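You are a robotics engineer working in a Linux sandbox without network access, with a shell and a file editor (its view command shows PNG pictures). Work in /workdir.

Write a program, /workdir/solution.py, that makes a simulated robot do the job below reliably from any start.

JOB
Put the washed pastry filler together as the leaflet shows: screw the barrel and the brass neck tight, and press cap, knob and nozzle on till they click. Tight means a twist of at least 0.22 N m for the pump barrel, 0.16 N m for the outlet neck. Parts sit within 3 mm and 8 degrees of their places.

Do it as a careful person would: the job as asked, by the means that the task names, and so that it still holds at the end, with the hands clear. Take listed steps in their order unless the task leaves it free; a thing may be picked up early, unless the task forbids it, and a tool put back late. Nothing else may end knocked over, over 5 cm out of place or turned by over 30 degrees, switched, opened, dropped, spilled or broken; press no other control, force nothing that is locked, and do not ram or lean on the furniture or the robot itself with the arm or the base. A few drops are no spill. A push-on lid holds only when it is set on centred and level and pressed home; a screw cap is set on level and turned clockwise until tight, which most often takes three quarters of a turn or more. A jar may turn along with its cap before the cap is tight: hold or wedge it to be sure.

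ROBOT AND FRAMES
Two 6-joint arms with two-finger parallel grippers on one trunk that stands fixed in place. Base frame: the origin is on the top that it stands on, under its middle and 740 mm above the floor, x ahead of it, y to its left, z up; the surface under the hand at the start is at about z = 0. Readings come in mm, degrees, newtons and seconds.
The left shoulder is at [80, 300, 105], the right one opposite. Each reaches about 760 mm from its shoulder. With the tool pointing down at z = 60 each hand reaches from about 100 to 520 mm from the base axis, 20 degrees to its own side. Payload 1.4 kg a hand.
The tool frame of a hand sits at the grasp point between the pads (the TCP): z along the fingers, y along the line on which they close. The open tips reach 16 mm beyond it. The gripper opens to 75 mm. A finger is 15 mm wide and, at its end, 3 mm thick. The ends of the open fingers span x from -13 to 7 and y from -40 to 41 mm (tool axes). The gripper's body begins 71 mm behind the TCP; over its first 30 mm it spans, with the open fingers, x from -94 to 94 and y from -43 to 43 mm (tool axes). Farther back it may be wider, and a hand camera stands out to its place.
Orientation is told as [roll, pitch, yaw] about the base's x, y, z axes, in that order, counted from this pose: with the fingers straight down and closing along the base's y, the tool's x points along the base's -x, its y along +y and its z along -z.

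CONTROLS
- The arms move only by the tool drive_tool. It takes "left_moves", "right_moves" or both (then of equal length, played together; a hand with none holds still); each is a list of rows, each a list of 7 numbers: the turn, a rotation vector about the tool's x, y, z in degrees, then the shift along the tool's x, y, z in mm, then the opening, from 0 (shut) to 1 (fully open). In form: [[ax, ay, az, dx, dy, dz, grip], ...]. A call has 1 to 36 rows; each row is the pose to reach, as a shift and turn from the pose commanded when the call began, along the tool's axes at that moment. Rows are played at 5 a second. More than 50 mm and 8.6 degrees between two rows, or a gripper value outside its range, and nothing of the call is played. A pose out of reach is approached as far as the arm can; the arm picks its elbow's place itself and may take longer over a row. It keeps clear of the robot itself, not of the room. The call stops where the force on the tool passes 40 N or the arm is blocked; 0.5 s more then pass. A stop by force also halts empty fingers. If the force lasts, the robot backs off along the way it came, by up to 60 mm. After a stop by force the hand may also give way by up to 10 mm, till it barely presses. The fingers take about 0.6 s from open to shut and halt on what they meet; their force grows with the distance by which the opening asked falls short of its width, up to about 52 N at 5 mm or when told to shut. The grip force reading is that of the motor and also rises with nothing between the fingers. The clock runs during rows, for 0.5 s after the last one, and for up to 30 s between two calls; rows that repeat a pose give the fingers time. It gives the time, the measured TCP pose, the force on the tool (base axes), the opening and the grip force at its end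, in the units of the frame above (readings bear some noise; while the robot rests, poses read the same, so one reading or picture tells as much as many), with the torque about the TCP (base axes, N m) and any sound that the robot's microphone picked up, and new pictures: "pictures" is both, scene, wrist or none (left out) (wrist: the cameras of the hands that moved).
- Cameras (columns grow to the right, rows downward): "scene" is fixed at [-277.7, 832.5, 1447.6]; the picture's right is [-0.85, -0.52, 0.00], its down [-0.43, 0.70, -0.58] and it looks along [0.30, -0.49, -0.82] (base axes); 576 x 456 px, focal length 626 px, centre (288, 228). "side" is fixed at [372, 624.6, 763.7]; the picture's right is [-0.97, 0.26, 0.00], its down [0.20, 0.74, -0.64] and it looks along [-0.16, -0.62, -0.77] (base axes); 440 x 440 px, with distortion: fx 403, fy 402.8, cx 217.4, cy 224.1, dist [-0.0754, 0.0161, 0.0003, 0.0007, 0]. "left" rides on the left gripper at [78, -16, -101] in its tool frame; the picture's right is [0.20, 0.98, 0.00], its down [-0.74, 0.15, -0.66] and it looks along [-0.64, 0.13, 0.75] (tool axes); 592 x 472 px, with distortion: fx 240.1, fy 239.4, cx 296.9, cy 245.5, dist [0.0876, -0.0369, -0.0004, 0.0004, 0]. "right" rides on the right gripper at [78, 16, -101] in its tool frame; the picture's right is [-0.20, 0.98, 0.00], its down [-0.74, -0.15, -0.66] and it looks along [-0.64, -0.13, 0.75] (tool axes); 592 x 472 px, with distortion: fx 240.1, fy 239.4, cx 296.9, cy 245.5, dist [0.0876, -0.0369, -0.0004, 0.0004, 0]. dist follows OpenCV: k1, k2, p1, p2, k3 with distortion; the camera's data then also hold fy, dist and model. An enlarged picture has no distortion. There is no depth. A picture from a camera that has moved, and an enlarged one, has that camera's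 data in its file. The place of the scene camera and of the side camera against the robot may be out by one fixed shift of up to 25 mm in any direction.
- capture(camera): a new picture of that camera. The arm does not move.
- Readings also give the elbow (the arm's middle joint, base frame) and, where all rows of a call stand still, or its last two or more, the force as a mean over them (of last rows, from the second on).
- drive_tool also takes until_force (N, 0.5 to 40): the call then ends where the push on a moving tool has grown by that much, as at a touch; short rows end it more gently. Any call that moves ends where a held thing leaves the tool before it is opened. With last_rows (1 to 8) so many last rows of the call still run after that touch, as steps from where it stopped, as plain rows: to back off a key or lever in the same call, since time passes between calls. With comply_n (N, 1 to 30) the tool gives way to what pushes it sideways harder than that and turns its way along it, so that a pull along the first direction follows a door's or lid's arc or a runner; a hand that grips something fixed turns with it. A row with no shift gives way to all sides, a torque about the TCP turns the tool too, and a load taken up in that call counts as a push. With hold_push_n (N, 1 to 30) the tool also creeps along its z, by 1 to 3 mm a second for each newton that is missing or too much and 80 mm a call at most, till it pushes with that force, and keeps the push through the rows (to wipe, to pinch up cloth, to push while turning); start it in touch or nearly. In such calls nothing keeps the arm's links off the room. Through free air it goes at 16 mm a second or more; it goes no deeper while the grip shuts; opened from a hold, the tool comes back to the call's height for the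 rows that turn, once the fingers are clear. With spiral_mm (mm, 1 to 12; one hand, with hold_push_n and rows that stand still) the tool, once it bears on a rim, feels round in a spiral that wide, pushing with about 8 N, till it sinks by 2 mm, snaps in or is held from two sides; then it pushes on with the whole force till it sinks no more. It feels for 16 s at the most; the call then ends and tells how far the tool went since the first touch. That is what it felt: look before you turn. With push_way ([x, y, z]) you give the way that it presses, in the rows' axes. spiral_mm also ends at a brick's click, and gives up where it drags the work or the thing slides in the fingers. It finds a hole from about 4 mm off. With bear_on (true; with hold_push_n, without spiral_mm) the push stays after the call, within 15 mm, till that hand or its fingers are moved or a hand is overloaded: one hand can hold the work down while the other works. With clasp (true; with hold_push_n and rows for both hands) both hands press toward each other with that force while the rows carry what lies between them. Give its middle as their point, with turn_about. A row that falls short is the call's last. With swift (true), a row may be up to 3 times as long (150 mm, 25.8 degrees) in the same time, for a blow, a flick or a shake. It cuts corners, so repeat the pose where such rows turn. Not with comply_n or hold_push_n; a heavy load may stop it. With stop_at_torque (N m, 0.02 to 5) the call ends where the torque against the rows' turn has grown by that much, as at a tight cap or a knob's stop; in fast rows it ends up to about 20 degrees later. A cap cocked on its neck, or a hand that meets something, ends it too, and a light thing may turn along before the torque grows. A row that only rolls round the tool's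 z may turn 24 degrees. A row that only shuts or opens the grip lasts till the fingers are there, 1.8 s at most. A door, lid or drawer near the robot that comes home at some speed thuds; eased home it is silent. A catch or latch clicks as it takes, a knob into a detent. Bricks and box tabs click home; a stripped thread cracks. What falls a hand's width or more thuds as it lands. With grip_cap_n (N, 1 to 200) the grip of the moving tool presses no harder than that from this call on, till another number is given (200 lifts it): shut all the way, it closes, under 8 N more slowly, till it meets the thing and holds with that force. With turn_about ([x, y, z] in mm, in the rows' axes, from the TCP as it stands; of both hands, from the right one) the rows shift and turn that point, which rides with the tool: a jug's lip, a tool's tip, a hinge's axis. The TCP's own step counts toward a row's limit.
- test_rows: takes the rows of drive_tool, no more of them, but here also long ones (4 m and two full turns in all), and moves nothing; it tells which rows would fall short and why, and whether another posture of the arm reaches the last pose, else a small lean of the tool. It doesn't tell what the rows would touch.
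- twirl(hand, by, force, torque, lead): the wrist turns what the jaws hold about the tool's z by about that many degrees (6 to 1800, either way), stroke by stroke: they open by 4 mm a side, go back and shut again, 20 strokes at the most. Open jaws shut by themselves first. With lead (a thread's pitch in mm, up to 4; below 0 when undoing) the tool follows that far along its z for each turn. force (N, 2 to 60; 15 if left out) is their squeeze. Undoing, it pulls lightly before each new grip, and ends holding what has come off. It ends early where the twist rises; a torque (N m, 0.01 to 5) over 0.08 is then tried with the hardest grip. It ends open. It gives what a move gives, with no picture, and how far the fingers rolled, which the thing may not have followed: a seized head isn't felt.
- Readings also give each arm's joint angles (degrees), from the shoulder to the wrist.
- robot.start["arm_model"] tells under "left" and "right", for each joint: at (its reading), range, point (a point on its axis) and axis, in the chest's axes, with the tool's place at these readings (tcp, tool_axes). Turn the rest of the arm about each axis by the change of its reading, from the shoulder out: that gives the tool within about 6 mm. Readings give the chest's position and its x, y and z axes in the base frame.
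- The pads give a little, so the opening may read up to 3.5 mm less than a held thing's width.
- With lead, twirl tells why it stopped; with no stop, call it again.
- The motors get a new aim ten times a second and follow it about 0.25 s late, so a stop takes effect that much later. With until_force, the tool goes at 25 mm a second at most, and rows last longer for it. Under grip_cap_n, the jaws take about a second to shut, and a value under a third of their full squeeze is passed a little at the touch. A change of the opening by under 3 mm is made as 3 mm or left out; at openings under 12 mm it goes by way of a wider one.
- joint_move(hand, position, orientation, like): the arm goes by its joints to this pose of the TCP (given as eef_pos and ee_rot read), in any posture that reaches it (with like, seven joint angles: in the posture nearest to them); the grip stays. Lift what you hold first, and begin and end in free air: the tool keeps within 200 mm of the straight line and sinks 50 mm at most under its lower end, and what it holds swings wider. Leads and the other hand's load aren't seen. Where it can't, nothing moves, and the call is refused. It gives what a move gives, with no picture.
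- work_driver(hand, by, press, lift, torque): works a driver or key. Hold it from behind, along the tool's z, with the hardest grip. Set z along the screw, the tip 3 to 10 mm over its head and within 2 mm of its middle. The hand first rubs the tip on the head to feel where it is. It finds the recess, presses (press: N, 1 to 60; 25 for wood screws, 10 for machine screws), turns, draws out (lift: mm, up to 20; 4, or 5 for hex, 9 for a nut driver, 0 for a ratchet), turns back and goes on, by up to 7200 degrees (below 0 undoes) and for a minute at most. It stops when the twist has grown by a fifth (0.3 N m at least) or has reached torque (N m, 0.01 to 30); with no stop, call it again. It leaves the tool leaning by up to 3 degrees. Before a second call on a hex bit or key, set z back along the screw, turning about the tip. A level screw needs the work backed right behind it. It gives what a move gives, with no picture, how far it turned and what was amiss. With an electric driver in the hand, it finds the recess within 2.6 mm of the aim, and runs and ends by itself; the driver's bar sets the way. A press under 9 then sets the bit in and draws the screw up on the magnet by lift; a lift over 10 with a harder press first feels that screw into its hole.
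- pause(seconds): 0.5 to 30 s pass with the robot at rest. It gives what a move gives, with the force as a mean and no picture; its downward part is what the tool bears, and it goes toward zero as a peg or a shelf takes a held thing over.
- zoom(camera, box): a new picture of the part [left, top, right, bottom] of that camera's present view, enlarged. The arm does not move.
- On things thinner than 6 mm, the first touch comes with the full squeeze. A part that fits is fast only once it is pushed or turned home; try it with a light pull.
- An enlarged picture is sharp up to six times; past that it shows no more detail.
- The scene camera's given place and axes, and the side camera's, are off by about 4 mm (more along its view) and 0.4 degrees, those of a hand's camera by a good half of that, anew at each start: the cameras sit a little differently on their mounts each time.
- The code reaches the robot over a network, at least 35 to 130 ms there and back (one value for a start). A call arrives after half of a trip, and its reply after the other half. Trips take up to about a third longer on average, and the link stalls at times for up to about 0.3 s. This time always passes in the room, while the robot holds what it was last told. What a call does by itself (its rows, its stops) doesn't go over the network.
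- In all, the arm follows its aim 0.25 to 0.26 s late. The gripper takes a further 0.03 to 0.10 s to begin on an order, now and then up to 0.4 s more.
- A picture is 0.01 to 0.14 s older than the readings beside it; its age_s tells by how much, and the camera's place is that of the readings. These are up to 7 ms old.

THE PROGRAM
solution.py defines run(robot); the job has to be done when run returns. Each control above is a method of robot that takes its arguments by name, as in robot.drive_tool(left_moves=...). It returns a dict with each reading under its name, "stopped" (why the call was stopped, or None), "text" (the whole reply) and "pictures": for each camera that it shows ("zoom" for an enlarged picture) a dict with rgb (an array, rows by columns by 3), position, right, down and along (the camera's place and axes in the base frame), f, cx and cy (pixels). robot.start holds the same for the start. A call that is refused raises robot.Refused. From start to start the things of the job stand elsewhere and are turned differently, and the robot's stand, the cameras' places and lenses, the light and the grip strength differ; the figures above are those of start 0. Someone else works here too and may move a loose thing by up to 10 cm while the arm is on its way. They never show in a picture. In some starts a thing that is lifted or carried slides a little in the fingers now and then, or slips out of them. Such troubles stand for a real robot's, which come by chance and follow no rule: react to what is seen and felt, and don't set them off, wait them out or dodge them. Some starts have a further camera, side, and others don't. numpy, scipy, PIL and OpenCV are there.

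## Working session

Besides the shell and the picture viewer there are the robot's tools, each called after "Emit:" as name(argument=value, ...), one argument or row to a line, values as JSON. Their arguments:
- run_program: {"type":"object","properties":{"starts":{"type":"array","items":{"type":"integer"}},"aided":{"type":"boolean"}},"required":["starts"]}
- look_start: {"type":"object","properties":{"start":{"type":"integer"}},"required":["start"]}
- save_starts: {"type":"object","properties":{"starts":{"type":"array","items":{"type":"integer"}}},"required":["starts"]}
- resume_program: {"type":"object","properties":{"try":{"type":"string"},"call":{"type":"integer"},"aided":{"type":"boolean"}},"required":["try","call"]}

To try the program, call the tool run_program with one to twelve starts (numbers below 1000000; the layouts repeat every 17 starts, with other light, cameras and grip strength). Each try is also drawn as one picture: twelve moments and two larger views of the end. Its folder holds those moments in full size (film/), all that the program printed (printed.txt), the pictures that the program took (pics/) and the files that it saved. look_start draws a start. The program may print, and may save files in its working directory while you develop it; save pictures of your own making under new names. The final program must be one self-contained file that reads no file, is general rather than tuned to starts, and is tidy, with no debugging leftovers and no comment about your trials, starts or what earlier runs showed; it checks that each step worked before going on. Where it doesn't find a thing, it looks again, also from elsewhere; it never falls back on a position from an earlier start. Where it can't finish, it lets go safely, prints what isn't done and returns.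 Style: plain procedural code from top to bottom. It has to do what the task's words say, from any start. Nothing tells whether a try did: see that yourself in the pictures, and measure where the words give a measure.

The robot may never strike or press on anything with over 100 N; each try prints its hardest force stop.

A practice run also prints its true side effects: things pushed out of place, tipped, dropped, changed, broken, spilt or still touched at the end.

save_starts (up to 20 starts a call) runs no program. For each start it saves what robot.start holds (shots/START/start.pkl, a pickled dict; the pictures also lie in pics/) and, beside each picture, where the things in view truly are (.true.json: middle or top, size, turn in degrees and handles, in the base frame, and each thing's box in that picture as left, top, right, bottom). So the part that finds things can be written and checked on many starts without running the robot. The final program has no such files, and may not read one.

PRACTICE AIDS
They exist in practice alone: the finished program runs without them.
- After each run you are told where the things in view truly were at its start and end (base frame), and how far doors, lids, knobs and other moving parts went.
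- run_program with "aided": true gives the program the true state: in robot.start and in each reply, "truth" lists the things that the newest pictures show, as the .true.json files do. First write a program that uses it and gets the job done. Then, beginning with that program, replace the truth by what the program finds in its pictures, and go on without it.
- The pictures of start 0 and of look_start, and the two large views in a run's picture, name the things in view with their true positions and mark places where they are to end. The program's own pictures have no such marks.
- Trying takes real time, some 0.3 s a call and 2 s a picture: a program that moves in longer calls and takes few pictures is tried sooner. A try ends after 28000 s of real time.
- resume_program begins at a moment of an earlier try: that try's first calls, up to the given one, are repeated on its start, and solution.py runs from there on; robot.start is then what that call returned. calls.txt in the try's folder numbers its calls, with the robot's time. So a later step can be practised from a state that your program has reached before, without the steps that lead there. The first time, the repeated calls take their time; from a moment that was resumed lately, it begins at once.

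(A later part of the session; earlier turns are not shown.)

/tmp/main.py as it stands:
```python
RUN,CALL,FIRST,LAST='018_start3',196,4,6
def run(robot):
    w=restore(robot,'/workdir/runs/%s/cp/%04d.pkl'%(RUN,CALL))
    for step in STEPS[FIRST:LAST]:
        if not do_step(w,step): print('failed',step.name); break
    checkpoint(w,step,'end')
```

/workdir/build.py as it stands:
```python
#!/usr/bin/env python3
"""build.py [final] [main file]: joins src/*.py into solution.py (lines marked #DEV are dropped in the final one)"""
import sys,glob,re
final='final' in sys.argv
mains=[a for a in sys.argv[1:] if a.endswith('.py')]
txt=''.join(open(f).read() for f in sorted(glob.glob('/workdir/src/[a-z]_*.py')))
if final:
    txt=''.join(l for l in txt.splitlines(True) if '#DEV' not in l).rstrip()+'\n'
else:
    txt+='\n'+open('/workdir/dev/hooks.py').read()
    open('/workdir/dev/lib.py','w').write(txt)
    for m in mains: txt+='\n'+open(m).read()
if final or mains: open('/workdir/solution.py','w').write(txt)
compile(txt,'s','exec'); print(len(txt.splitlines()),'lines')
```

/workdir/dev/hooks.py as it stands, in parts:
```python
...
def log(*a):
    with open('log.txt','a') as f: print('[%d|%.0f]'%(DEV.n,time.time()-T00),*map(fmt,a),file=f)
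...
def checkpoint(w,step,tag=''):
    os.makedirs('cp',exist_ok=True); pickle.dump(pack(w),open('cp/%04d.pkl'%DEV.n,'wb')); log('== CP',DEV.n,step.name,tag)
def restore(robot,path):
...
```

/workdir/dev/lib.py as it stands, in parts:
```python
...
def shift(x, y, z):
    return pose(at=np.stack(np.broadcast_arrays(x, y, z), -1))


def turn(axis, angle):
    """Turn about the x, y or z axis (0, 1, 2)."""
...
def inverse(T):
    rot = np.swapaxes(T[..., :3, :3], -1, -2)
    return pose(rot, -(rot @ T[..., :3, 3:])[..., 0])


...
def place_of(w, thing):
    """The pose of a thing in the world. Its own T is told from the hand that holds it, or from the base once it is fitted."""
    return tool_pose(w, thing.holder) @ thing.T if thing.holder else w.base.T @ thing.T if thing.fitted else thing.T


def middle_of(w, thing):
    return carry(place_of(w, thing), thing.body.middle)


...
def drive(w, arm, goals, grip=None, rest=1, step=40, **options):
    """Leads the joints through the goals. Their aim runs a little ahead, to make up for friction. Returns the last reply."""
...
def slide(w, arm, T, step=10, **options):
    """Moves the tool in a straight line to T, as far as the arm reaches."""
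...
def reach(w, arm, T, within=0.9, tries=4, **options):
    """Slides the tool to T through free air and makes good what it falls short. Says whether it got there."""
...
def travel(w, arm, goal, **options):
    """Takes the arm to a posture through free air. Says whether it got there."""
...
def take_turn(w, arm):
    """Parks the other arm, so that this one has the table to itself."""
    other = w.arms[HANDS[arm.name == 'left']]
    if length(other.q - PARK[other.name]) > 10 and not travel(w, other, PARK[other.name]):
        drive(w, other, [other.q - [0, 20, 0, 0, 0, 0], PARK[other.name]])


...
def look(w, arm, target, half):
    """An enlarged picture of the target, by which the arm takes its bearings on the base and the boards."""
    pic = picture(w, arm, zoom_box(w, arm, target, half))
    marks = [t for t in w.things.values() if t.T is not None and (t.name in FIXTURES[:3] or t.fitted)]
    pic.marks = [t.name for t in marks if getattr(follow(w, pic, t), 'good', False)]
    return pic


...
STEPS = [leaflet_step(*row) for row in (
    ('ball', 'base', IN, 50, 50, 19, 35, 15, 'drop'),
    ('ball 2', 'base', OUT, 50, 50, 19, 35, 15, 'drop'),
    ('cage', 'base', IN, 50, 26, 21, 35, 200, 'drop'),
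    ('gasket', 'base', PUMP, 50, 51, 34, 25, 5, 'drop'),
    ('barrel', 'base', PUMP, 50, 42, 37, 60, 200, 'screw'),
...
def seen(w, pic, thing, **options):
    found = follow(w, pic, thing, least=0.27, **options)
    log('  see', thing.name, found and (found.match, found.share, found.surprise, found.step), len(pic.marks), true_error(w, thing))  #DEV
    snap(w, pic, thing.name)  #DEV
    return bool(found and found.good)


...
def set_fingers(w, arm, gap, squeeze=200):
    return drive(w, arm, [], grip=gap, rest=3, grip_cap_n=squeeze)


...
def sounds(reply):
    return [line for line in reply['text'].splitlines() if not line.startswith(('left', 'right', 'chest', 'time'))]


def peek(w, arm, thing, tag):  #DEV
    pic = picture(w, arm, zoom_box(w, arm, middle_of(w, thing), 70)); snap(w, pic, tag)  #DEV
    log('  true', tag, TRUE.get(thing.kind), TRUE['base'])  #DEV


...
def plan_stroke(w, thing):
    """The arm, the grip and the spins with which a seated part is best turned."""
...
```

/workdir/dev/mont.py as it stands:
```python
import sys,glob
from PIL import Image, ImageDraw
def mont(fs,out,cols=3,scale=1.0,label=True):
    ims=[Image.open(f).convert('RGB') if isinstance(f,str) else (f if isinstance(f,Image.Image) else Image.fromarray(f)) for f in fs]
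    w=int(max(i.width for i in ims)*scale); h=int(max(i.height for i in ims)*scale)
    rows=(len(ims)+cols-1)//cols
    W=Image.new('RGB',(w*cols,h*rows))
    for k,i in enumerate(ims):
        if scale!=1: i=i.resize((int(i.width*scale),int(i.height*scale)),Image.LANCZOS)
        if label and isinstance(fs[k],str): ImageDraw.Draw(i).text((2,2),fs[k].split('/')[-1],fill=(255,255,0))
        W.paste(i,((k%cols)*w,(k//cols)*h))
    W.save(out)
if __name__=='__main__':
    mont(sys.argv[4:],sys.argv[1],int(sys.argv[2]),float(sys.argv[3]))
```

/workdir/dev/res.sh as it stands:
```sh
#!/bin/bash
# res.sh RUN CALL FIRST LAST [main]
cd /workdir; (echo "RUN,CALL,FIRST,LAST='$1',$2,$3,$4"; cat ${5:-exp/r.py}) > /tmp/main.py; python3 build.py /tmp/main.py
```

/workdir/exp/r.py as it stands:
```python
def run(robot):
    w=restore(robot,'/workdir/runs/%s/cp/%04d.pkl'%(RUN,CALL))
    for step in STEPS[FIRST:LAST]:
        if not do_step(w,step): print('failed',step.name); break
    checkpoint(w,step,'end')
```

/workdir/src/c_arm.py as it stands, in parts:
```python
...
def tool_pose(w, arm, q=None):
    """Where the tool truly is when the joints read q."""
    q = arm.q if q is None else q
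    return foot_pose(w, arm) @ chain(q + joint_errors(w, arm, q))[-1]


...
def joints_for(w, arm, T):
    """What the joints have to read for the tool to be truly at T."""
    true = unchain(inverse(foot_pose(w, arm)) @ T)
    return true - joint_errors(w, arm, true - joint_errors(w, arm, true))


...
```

```bash
cd /workdir/runs/019_start3; grep -v reach log.txt | cut -c1-230 | grep -v -E 'over seat|see (cage|gasket)'
```

```text
[196|154] == CP 196 barrel 
[201|171] ribs 2.11
[201|171] inspect barrel 0 0.53 [-0.1  0.3 -0.2] tilt 90/90
[201|179] plan barrel right lean -114 G [-6.0 0.0 11.2] first 9.00 last inf onward 38.19 47
[204|198]   see barrel (0.33 1 0.06 [-0.03 0.12 -0.17 0.45 0.24 0.00]) 2 [ 0.1  0.2 -0.3] tilt 90/90
[207|203]   see barrel (0.30 1 0.77 [0.23 0.25 -0.08 -0.11 -0.01 -0.02]) 1 [ 0.   0.2 -0.4] tilt 90/90
[208|206]   close barrel [0.07 -0.18 -0.09 -0.18 0.17 -0.17]
[209|209]   gap 39.80 40
[211|213]   see barrel (0.39 1.00 0.72 [-1.5 -0.1 0.8 -0.0 -0.2 0.0]) 2 [ 0.2 -0.1 -0.1] tilt 91/91
[211|214]   set down [130.0 -97.5 20.0] 0 38.43
[213|221]   see barrel (0.23 0.99 0.02 [0.01 -0.00 -0.00 0.03 0.13 0.00]) 2 [ 0.4 -1.  -0. ] tilt 92/92
[213|222]   see barrel (0.23 1.00 0.00 [0.02 -0.00 0.01 0.05 0.14 0.01]) 2 [ 0.4 -1.  -0. ] tilt 92/92
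[217|234] STOP drive_tool stopped in row 5 (right hand): the force on the tool changed by as much as was asked; the commanded pose now lies on the row's line, as far along as the tool got
[219|239] == CP 219 barrel 
[223|248] inspect barrel 0 0 None
[233|281] ribs -4.09
[233|281] inspect barrel 150 0.50 [-1.1  1.1 -1.8] tilt 89/90
[233|282] plan barrel left lean 44 G [1.4 0.0 52.9] first 8.86 last 9.64 onward 9.64 0
[237|300]   see barrel (0.26 1 6.70 [3.8 -1.6 -0.9 -0.2 -1.2 0.1]) 1 [-1.1  1.1 -1.8] tilt 89/90
[238|302] == CP 238 barrel 
[243|320] ribs -3.83
[243|320] inspect barrel 0 0.45 [ 0.9 -0.8 -0. ] tilt 90/90
[243|321] plan barrel left lean 44 G [1.4 0.0 52.9] first 8.10 last 9.62 onward 9.62 0
[247|338]   see barrel (0.30 1 4.14 [1.0 0.9 -0.2 1.2 2.2 0.1]) 1 [ 1.2 -0.4  2. ] tilt 87/90
[251|345]   see barrel (0.35 1 1.21 [0.37 -0.27 -0.39 0.06 -0.37 0.04]) 1 [ 1.3 -0.6  2.1] tilt 88/90
[255|351]   close barrel [-2.4 0.5 0.2 -0.1 -0.4 0.1]
[256|353]   gap 39.00 40
[258|357]   see barrel (0.36 1.00 0.78 [0.5 -0.3 -0.3 -0.5 -2.4 0.0]) 1 [ 1.1 -0.2  0.7] tilt 88/88
[264|372]   see barrel (0.51 1.00 0.19 [-0.14 -0.18 0.11 -0.13 0.06 -0.02]) 3 [-0.9  1.  -0.8] tilt 0/0
[269|382]   see barrel (0.51 1.00 0.03 [0.11 -0.05 0.04 -0.02 -0.09 -0.01]) 2 [-0.5  0.2 -0.6] tilt 0/0
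[269|382] == CP 269 barrel held 285
[271|388]   probe 3.67 [-5.2 0.4 4.9]
[272|390]   down 4.86 [-6.4 2.5 5.1] ()
[273|392]   true in [345   3  86] yaw -174 tilt 1 [345  15  25] yaw -90 tilt 0
[277|405]   see barrel (0.18 0.88 4.29 [0.1 -0.4 3.9 -0.5 0.3 0.0]) 2 [-0.   0.  -8.4] tilt 0/0
[277|405]   true [345   3  83] yaw -173 tilt 0
[277|405] stroke left -10 150.00 45.00 [-1.5 0.0 52.8]
[280|416]   see barrel (0.30 0.88 5.15 [0.3 -0.0 3.4 0.9 -0.8 -0.0]) 2 [-0.5  0.1 -5.1] tilt 1/0
[283|420] == CP 283 barrel screw
[286|430]   turn 112.50 [1.4 -1.5 1.6] [0.01 0.14 0.08] [0.2 -0.0 0.1 0.1 0.6 1.3] ()
[287|432]   true turn [345   3  82] yaw 149 tilt 0 [345  15  25] yaw -90 tilt 0
[288|437]   turn 75.00 [1.1 0.8 0.0] [0.16 0.39 0.06] [0.1 -0.1 0.1 0.7 0.3 1.4] ()
[289|438]   true turn [345   3  82] yaw 111 tilt 0 [345  15  25] yaw -90 tilt 0
[290|442]   turn 45.00 [-5.3 4.8 0.6] [-0.15 -0.21 0.05] [0.0 -0.4 0.4 0.3 0.0 1.0] ()
[291|444]   true turn [345   3  82] yaw 81 tilt 0 [345  15  25] yaw -90 tilt 0
[298|463]   turn 112.50 [-0.9 1.7 4.3] [0.02 0.04 0.10] [0.2 0.2 -0.0 -0.0 0.6 1.2] ()
[299|465]   true turn [345   3  82] yaw 44 tilt 0 [345  15  25] yaw -90 tilt 0
[300|469]   turn 75.00 [4.1 -1.6 6.9] [0.05 0.26 0.11] [0.1 -0.1 0.2 0.3 0.4 1.3] ()
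[301|470]   true turn [345   3  81] yaw 6 tilt 0 [345  15  25] yaw -90 tilt 0
[302|474]   turn 45.00 [-3.6 2.7 0.3] [0.33 0.30 0.06] [0.1 -0.0 0.1 0.3 0.2 1.0] ()
[303|476]   true turn [345   3  81] yaw -24 tilt 0 [345  15  25] yaw -90 tilt 0
[309|494]   turn 112.50 [-2.4 2.1 3.9] [0.06 -0.06 0.07] [0.1 0.0 0.3 -0.2 0.3 1.0] ()
[310|495]   true turn [345   3  81] yaw -61 tilt 0 [345  15  25] yaw -90 tilt 0
[311|499]   turn 75.00 [4.5 -3.3 6.9] [0.03 0.33 0.11] [0.1 0.1 0.0 0.4 0.4 1.3] ()
[312|501]   true turn [345   3  81] yaw -99 tilt 0 [345  15  25] yaw -90 tilt 0
[313|505]   turn 45.00 [0.2 0.0 3.1] [0.39 0.33 0.09] [0.1 -0.1 0.3 0.2 0.4 1.2] ()
[314|506]   true turn [345   3  81] yaw -130 tilt 0 [345  15  25] yaw -90 tilt 0
[319|521]   turn 112.50 [0.4 -1.4 5.9] [0.15 0.03 0.05] [0.2 0.1 0.3 -0.1 0.5 1.3] ()
[320|522]   true turn [345   3  81] yaw -166 tilt 0 [345  15  25] yaw -90 tilt 0
[321|528]   turn 75.00 [0.1 1.8 3.9] [0.11 0.21 0.08] [0.1 -0.0 0.2 0.4 0.4 1.2] ()
[322|530]   true turn [345   3  80] yaw 156 tilt 0 [345  15  25] yaw -90 tilt 0
[323|534]   turn 45.00 [-1.4 3.6 0.5] [0.09 0.47 0.11] [0.1 -0.0 0.1 0.5 0.1 1.2] ()
[324|535]   true turn [345   3  80] yaw 126 tilt 0 [345  15  25] yaw -90 tilt 0
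[330|553]   turn 112.50 [-1.3 1.5 3.2] [0.13 -0.02 0.08] [0.1 0.1 0.0 0.1 0.4 1.2] ()
[331|554]   true turn [345   3  80] yaw 89 tilt 0 [345  15  25] yaw -90 tilt 0
[332|560]   turn 75.00 [-3.8 4.9 -0.2] [-0.10 0.12 0.11] [0.04 -0.13 0.22 0.18 0.34 0.93] ()
[333|561]   true turn [345   3  80] yaw 51 tilt 0 [345  15  25] yaw -90 tilt 0
[334|565]   turn 45.00 [-1.3 1.7 0.6] [0.42 0.43 0.05] [0.1 0.1 -0.1 0.6 0.5 1.3] ()
[335|567]   true turn [345   3  80] yaw 20 tilt 0 [345  15  25] yaw -90 tilt 0
[343|588]   turn 112.50 [-3.8 3.0 2.8] [0.20 -0.02 0.09] [0.08 -0.04 0.37 -0.13 0.85 0.88] ()
[344|590]   true turn [345   3  79] yaw -18 tilt 0 [345  15  25] yaw -90 tilt 0
[345|595]   turn 75.00 [0.3 0.0 6.7] [0.14 0.20 0.08] [0.1 -0.1 0.3 0.3 0.6 1.2] ()
[346|596]   true turn [345   3  79] yaw -55 tilt 0 [345  15  25] yaw -90 tilt 0
[347|600]   turn 45.00 [-1.9 2.2 0.2] [0.32 0.42 0.08] [0.0 -0.2 0.4 0.2 0.3 1.2] ()
[348|602]   true turn [345   3  79] yaw -85 tilt 0 [345  15  25] yaw -90 tilt 0
[356|623]   turn 112.50 [0.20 0.00 0.60] [0.10 -0.05 0.10] [0.07 -0.41 0.24 -0.29 0.44 0.87] ()
[357|624]   true turn [345   3  79] yaw -123 tilt 0 [345  15  25] yaw -90 tilt 0
[358|630]   turn 75.00 [-1.5 2.2 -0.2] [0.08 0.10 0.10] [0.0 -0.4 0.2 0.3 0.4 1.1] ()
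[359|632]   true turn [345   3  79] yaw -161 tilt 0 [345  15  25] yaw -90 tilt 0
[360|636]   turn 45.00 [3.5 -3.3 1.0] [0.30 0.35 0.11] [0.1 -0.5 0.1 0.3 0.6 1.4] ()
[361|638]   true turn [345   3  78] yaw 169 tilt 0 [345  15  25] yaw -90 tilt 0
[368|658]   turn 112.50 [2.0 -3.0 5.0] [0.16 0.04 0.09] [0.1 -0.1 0.1 -0.3 0.5 1.1] ()
[369|660]   true turn [345   3  78] yaw 131 tilt 0 [345  15  25] yaw -90 tilt 0
[370|664]   turn 75.00 [1.5 -0.6 3.6] [0.09 0.40 0.06] [0.1 0.0 -0.1 0.5 0.4 1.1] ()
[371|666]   true turn [345   3  78] yaw 94 tilt 0 [345  15  25] yaw -90 tilt 0
[372|671]   turn 45.00 [0.3 2.6 -0.2] [0.29 0.60 0.06] [-0.0 -0.2 0.1 0.3 0.1 1.0] ()
[373|673]   true turn [345   3  78] yaw 64 tilt 0 [345  15  25] yaw -90 tilt 0
[378|688]   see barrel (0.43 0.87 0.83 [-0.23 -0.00 0.05 -0.05 0.35 0.00]) 3 [-0.4  0.1  0.1] tilt 1/0
[378|688]   true [345   3  78] yaw 64 tilt 0
[378|688] == CP 378 neck 
[383|707] inspect neck 0 0.59 [ 0.6 -2.2 -1.4] tilt 90/90
[383|708] plan neck right lean -58 G [-9.9 0.0 28.0] first 10.87 last 9.60 onward 9.60 0
[386|714]   see neck (0.57 1 5.93 [-3.6 -2.4 -2.2 0.0 0.5 -0.3]) 0 [ 0.4 -0.6  0.1] tilt 90/90
[389|719]   see neck (0.58 1 0.59 [-0.53 -0.19 0.05 0.03 -0.02 -0.06]) 0 [ 0.4 -0.6  0.2] tilt 90/90
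[390|721]   close neck [0.95 -0.05 0.10 -0.19 0.29 -0.20]
[391|723]   gap 31.50 32
[393|728]   see neck (0.64 0.85 0.08 [-0.08 -0.24 0.04 -0.19 -0.23 -0.10]) 1 [ 2.1 -2.7 -1.6] tilt 89/90
[399|746]   see neck (0.53 0.85 0.23 [0.14 0.01 -0.09 -0.03 0.33 0.01]) 2 [-0.6  0.6  0.1] tilt 0/1
[404|754]   see neck (0.51 0.85 0.07 [0.14 0.04 0.05 0.05 0.02 0.00]) 2 [-0.2  0.6  0.5] tilt 0/0
[404|755] == CP 404 neck held 135
[409|765]   probe 0.96 [-9.4 -7.5 11.1]
[410|768]   down 1.69 [-13.9 -10.2 13.3] ()
[411|769]   true in [345 -69  68] yaw -135 tilt 0 [345  15  25] yaw -90 tilt 0
[415|776]   see neck (0.30 0.92 5.52 [0.3 -0.3 4.2 0.0 -1.0 0.0]) 1 [ 0.2  0.2 -2.2] tilt 1/0
[415|776]   true [345 -69  68] yaw -135 tilt 0
[415|776] stroke right -10 345.00 255.00 [-2.2 0.0 29.7]
[418|781]   see neck (0.25 0.93 0.88 [-0.15 -0.17 0.41 -0.36 -0.28 -0.00]) 2 [ 0.2  0.2 -2.2] tilt 1/0
[419|782] == CP 419 neck screw
[424|796]   turn 315.00 [1.9 2.9 8.2] [-0.27 0.05 0.08] [-0.1 0.5 0.1 0.0 -0.2 1.0] ()
[425|797]   true turn [345 -69  67] yaw -158 tilt 0 [345  15  25] yaw -90 tilt 0
[426|803]   turn 285.00 [0.9 5.5 6.5] [-0.70 0.07 0.02] [0.1 0.5 -0.1 0.5 0.3 1.2] ()
[427|804]   true turn [345 -69  67] yaw 173 tilt 0 [345  15  25] yaw -90 tilt 0
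[428|809]   turn 255.00 [1.1 3.7 4.8] [-0.33 -0.13 0.07] [0.1 0.4 -0.1 0.3 0.3 1.0] ()
[429|811]   true turn [345 -69  67] yaw 142 tilt 0 [345  15  25] yaw -90 tilt 0
[435|826]   turn 315.00 [-0.5 2.3 4.4] [-0.62 -0.03 0.06] [-0.1 0.3 0.1 0.2 0.0 1.0] ()
[436|827]   true turn [345 -69  67] yaw 113 tilt 0 [345  15  25] yaw -90 tilt 0
[437|832]   turn 285.00 [1.5 4.5 3.8] [-0.78 0.08 0.08] [-0.0 0.2 0.1 0.2 0.1 1.1] ()
[438|833]   true turn [345 -69  67] yaw 83 tilt 0 [345  15  25] yaw -90 tilt 0
[439|837]   turn 255.00 [-3.0 1.3 0.0] [-0.62 0.19 0.09] [-0.0 0.3 -0.1 0.2 0.1 1.1] ()
[440|839]   true turn [345 -69  67] yaw 53 tilt 0 [345  15  25] yaw -90 tilt 0
[446|853]   turn 315.00 [4.3 2.4 8.7] [-0.17 0.33 0.07] [-0.1 0.4 0.0 -0.1 -0.0 1.1] ()
[447|855]   true turn [345 -69  66] yaw 23 tilt 0 [345  15  25] yaw -90 tilt 0
[448|858]   turn 285.00 [1.6 6.6 6.1] [-0.80 0.07 0.04] [-0.12 0.30 0.08 0.05 0.10 0.91] ()
[449|860]   true turn [345 -69  66] yaw -7 tilt 0 [345  15  25] yaw -90 tilt 0
[450|865]   turn 255.00 [-5.0 -0.4 -0.7] [-0.28 -0.24 0.08] [-0.06 0.32 0.01 0.04 0.16 0.90] ()
[451|867]   true turn [345 -69  66] yaw -37 tilt 0 [345  15  25] yaw -90 tilt 0
[456|883]   turn 315.00 [-2.7 -1.6 0.6] [-0.30 0.13 0.11] [-0.00 0.27 -0.03 0.25 -0.00 0.91] ()
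[457|885]   true turn [345 -69  66] yaw -67 tilt 0 [345  15  25] yaw -90 tilt 0
[458|892]   turn 285.00 [-2.5 2.7 1.6] [-0.75 0.06 0.06] [-0.10 0.23 -0.08 0.27 0.10 0.92] ()
[459|893]   true turn [345 -69  66] yaw -97 tilt 0 [345  15  25] yaw -90 tilt 0
[460|901]   turn 255.00 [-1.5 1.9 -0.4] [-0.60 0.17 0.03] [-0.0 0.3 -0.1 0.2 0.2 1.0] ()
[461|902]   true turn [345 -69  66] yaw -127 tilt 0 [345  15  25] yaw -90 tilt 0
[466|921]   turn 315.00 [0.3 2.5 3.4] [0.06 -0.37 0.05] [0.1 0.2 0.2 -0.1 0.3 1.1] ()
[467|922]   true turn [345 -69  65] yaw -157 tilt 0 [345  15  25] yaw -90 tilt 0
[468|928]   turn 285.00 [0.5 1.8 4.3] [-0.40 0.31 0.09] [-0.11 0.22 0.05 0.05 0.27 0.80] ()
[469|929]   true turn [345 -69  65] yaw 173 tilt 0 [345  15  25] yaw -90 tilt 0
[470|936]   turn 255.00 [-5.3 -2.1 -0.3] [-0.23 -0.29 0.10] [0.0 0.2 -0.1 0.1 0.4 1.1] ()
[471|938]   true turn [345 -69  65] yaw 143 tilt 0 [345  15  25] yaw -90 tilt 0
[477|955]   turn 315.00 [-4.8 0.2 1.8] [-0.72 -0.16 0.08] [0.0 0.2 0.1 0.0 0.1 1.3] ()
[478|957]   true turn [345 -69  65] yaw 114 tilt 0 [345  15  25] yaw -90 tilt 0
[479|961]   turn 285.00 [-3.9 -1.0 -0.7] [-0.66 -0.04 0.05] [-0.2 0.2 0.2 0.1 -0.0 1.0] ()
[480|963]   true turn [345 -69  65] yaw 83 tilt 0 [345  15  25] yaw -90 tilt 0
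[481|969]   turn 255.00 [-3.7 0.0 -1.1] [-0.55 -0.01 0.04] [-0.0 0.2 0.1 0.0 0.1 1.1] ()
[482|970]   true turn [345 -69  65] yaw 53 tilt 0 [345  15  25] yaw -90 tilt 0
[488|992]   turn 315.00 [0.5 -0.9 4.9] [-0.10 0.22 0.08] [0.0 0.3 0.2 -0.2 0.1 1.2] ()
[489|994]   true turn [345 -69  64] yaw 24 tilt 0 [345  15  25] yaw -90 tilt 0
[490|1001]   turn 285.00 [-2.9 0.4 2.1] [-0.71 0.08 0.07] [-0.1 0.3 0.1 0.2 0.0 1.0] ()
[491|1003]   true turn [345 -69  64] yaw -7 tilt 0 [345  15  25] yaw -90 tilt 0
[492|1009]   turn 255.00 [-2.2 0.4 2.2] [-0.09 -0.25 0.06] [-0.08 0.20 0.23 -0.04 0.06 0.89] ()
[493|1011]   true turn [345 -69  64] yaw -37 tilt 0 [345  15  25] yaw -90 tilt 0
[499|1032]   turn 315.00 [-2.3 -2.2 4.5] [-0.28 0.35 0.08] [-0.1 0.3 0.2 -0.0 -0.1 1.1] ()
[500|1034]   true turn [345 -69  64] yaw -67 tilt 0 [345  15  25] yaw -90 tilt 0
[501|1041]   turn 285.00 [-2.1 1.4 4.1] [-0.79 0.14 0.05] [-0.1 0.4 0.1 0.3 0.1 1.2] ()
[502|1043]   true turn [345 -69  64] yaw -97 tilt 0 [345  15  25] yaw -90 tilt 0
[503|1049]   turn 255.00 [1.5 4.2 5.7] [-0.56 0.12 0.03] [0.1 0.3 0.1 0.2 0.3 1.4] ()
[504|1051]   true turn [345 -69  64] yaw -127 tilt 0 [345  15  25] yaw -90 tilt 0
[509|1065]   see neck (0.56 0.94 1.01 [-0.10 0.07 -0.31 0.05 0.08 -0.01]) 4 [-0.   0.   0.7] tilt 1/0
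[509|1065]   true [345 -69  64] yaw -127 tilt 0
[509|1065] == CP 509 neck end
```

```bash
cd /workdir; export OMP_NUM_THREADS=1 OPENBLAS_NUM_THREADS=1; cat > exp/e9.py <<'E'
def run(robot):
    w=restore(robot,'/workdir/runs/%s/cp/%04d.pkl'%(RUN,CALL))
    for step in STEPS[4:6][::-1]:
        thing=w.things[step.name]; plan=plan_stroke(w,thing); arm=plan.arm
        def tool(spin, height=0): return shift(0, 0, height) @ place_of(w, thing) @ turn(2, spin) @ plan.G
        take_turn(w, arm); set_fingers(w, arm, plan.width + 12); travel(w, arm, joints_for(w, arm, tool(plan.spins[0], 30)))
        seen(w, look(w, arm, middle_of(w, thing), 70), thing); reach(w, arm, tool(plan.spins[0], 30), 2)
        def rep(tag,r):
            T=inverse(place_of(w,thing))@tool_pose(w,arm)@inverse(plan.G)
            log(tag,np.degrees(np.arctan2(T[1,0],T[0,0])),'tq',r[arm.name+'_ft_torque'][2],'lag6',(arm.aim-arm.q)[5],sounds(r))
        for k in range(6):
            reach(w, arm, tool(plan.spins[0]), 1.5, until_force=22); set_fingers(w, arm, 0)
            r=drive(w, arm, list(joints_for(w, arm, tool(plan.spins[1:], -1))), stop_at_torque=0.1); rep('stroke',r); peek(w,arm,thing,'t')
            set_fingers(w, arm, plan.width + 12)
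            T=inverse(place_of(w,thing))@tool_pose(w,arm)@inverse(plan.G); at=np.degrees(np.arctan2(T[1,0],T[0,0])); at=plan.spins[0]-(plan.spins[0]-at+20)%360+20
            drive(w, arm, list(joints_for(w, arm, tool(np.linspace(at,plan.spins[0],14)))))
            if r['stopped']: break
        reach(w, arm, tool(plan.spins[0]), 1.5, until_force=22); set_fingers(w, arm, 0); checkpoint(w,step,'near')
        for k in range(1,15):
            r=drive(w, arm, list(joints_for(w, arm, tool(plan.spins[0]-np.array([k*4-2,k*4]), -1)))); rep('inc %d'%(4*k),r)
            if k%3==0: peek(w,arm,thing,'t')
            if r[arm.name+'_ft_torque'][2]>1.1: break
        peek(w,arm,thing,'t')
        set_fingers(w, arm, plan.width + 12); slide(w, arm, shift(0, 0, 30) @ tool_pose(w, arm))
E
dev/res.sh 019_start3 509 4 6 exp/e9.py
```

```text
1672 lines
```

Emit:
resume_program(
  try="019_start3",
  call=509,
  aided=true,
)

```text
start 3: the program ran to its end; ended at 912 s after 91 calls; force stops 0; side effects: none; picture: runs/020_start3/film.png
truly, at the start (base frame, mm): valve ball middle [265.0, 204.0, 27.0], turned -91.0 degrees; valve ball middle [266.0, 254.0, 27.0], turned -91.0 degrees; valve cage middle [313.0, 277.0, 35.0], turned 78.0 degrees; hopper middle [412.0, 204.0, 56.0], turned -117.0 degrees; hopper cover middle [411.0, 354.0, 27.0], turned 151.0 degrees; gasket middle [325.0, 213.0, 23.0], turned -91.0 degrees; piston middle [457.0, -182.0, 70.0], turned 178.0 degrees; drip collar middle [250.0, -373.0, 15.0], turned -76.0 degrees; pump barrel middle [387.0, -151.0, 32.0], turned 109.0 degrees; barrel cap middle [213.0, -281.0, 17.0], turned 16.0 degrees; plunger knob middle [411.0, -329.0, 25.0], turned -33.0 degrees; outlet neck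 middle [213.0, -123.0, 16.0], turned -20.0 degrees; nozzle middle [440.0, -235.0, 23.0], turned -104.0 degrees; hopper board middle [351.0, 273.0, 12.0], turned -91.0 degrees; pump board middle [340.0, -255.0, 11.0], turned -90.0 degrees; pastry filler base middle [345.0, 15.0, 25.0], turned -90.0 degrees
truly, at the end (base frame, mm): valve ball middle [345.0, 93.0, 27.0], turned -121.0 degrees; valve ball middle [345.0, -69.0, 27.0], turned -132.0 degrees; valve cage middle [345.0, 93.0, 44.0], turned -30.0 degrees; hopper middle [412.0, 204.0, 56.0], turned -117.0 degrees; hopper cover middle [411.0, 354.0, 27.0], turned 151.0 degrees; gasket middle [345.0, 4.0, 36.0], turned 73.0 degrees; piston middle [457.0, -182.0, 70.0], turned 178.0 degrees; drip collar middle [250.0, -373.0, 15.0], turned -76.0 degrees; pump barrel middle [345.0, 3.0, 76.0], turned 172.0 degrees; barrel cap middle [213.0, -281.0, 17.0], turned 16.0 degrees; outlet neck middle [345.0, -69.0, 62.0], turned -135.0 degrees; pastry filler base middle [345.0, 15.0, 25.0], turned -90.0 degrees; filler leaflet middle [601.0, 23.0, 133.0], turned -89.0 degrees; pump board middle [340.0, -255.0, 11.0], turned -90.0 degrees; hopper board middle [351.0, 273.0, 12.0], turned -91.0 degrees
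```

```bash
cd /workdir/runs/020_start3; grep -v reach log.txt | cut -c1-200
```

```text
[512|780]   see neck (0.57 0.96 0.68 [-0.07 0.08 -0.19 0.00 -0.05 -0.00]) 4 [-0.1 -0.1  0.5] tilt 0/0
[516|811] stroke -119.91 tq 0.05 lag6 0.53 ()
[517|812]   true t [345 -69  63] yaw 142 tilt 0 [345  15  25] yaw -90 tilt 0
[522|850] stroke -118.78 tq 0.09 lag6 1.59 ()
[523|852]   true t [345 -69  63] yaw 53 tilt 0 [345  15  25] yaw -90 tilt 0
[528|879] stroke -119.17 tq 0.07 lag6 1.17 ()
[529|880]   true t [345 -69  62] yaw -36 tilt 0 [345  15  25] yaw -90 tilt 0
[534|908] STOP drive_tool stopped in row 13 (right hand): the torque grew by the amount asked; the commanded pose is now the measured one
[534|908] stroke -109.16 tq -0.15 lag6 0.47 (stopped in row 13 (right hand): the torque grew by the amount asked; the commanded pose is now the measured one)
[535|909]   true t [345 -69  62] yaw -116 tilt 0 [345  15  25] yaw -90 tilt 0
[540|922] == CP 540 neck near
[541|925] inc 4 -32.37 tq 0.25 lag6 2.15 ()
[542|929] inc 8 -36.20 tq 0.29 lag6 2.49 ()
[543|933] inc 12 -40.40 tq 0.29 lag6 2.33 ()
[544|934]   true t [345 -69  62] yaw -128 tilt 0 [345  15  25] yaw -90 tilt 0
[545|937] inc 16 -44.01 tq 0.38 lag6 2.73 ()
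[546|940] inc 20 -48.00 tq 0.38 lag6 2.74 ()
[547|943] inc 24 -51.39 tq 0.44 lag6 3.61 ()
[548|945]   true t [345 -69  62] yaw -135 tilt 0 [345  15  25] yaw -90 tilt 0
[549|948] inc 28 -56.19 tq 0.26 lag6 2.41 ()
[550|953] inc 32 -61.20 tq 0.08 lag6 1.71 ()
[551|958] inc 36 -65.69 tq 0.13 lag6 1.22 ()
[552|960]   true t [345 -69  62] yaw -135 tilt 0 [345  15  25] yaw -90 tilt 0
[553|963] inc 40 -67.18 tq 0.59 lag6 3.86 ()
[554|966] inc 44 -69.51 tq 0.82 lag6 5.28 ()
[555|970] inc 48 -71.52 tq 1.16 lag6 7.20 ()
[556|971]   true t [345 -69  62] yaw -135 tilt 0 [345  15  25] yaw -90 tilt 0
[557|973]   true t [345 -69  62] yaw -135 tilt 0 [345  15  25] yaw -90 tilt 0
[563|991]   see barrel (0.38 0.89 0.59 [-0.06 -0.01 0.09 -0.16 0.11 0.00]) 2 [-0.3  0.1  0.1] tilt 0/0
[568|1012] stroke 45.69 tq 0.04 lag6 1.05 ()
[569|1014]   true t [345   3  77] yaw -42 tilt 0 [345  15  25] yaw -90 tilt 0
[576|1045] stroke 45.76 tq 0.07 lag6 1.03 ()
[577|1047]   true t [345   3  77] yaw -147 tilt 0 [345  15  25] yaw -90 tilt 0
[584|1071] STOP drive_tool stopped in row 7 (left hand): the torque grew by the amount asked; the commanded pose is now the measured one
[584|1071] stroke 119.12 tq -0.41 lag6 0.47 (stopped in row 7 (left hand): the torque grew by the amount asked; the commanded pose is now the measured one)
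[585|1073]   true t [345   3  76] yaw -180 tilt 0 [345  15  25] yaw -90 tilt 0
[592|1087] == CP 592 barrel near
[593|1089] inc 4 148.38 tq 0.47 lag6 3.60 ()
[594|1092] inc 8 145.66 tq 0.68 lag6 4.69 ()
[595|1095] inc 12 143.11 tq 0.92 lag6 6.13 ()
[596|1096]   true t [345   3  76] yaw 174 tilt 0 [345  15  25] yaw -90 tilt 0
[597|1100] inc 16 140.90 tq 1.24 lag6 7.86 ()
[598|1102]   true t [345   3  76] yaw 172 tilt 0 [345  15  25] yaw -90 tilt 0
```

```bash
cd /workdir/runs/019_start3; python3 /workdir/dev/mont.py /tmp/m.png 3 0.8 ov/213_barrel.jpg ov/223_barrel_i1.jpg ov/269_barrel.jpg ov/378_barrel.jpg ov/415_neck.jpg ov/509_neck.jpg
```

```text
(no output)
```

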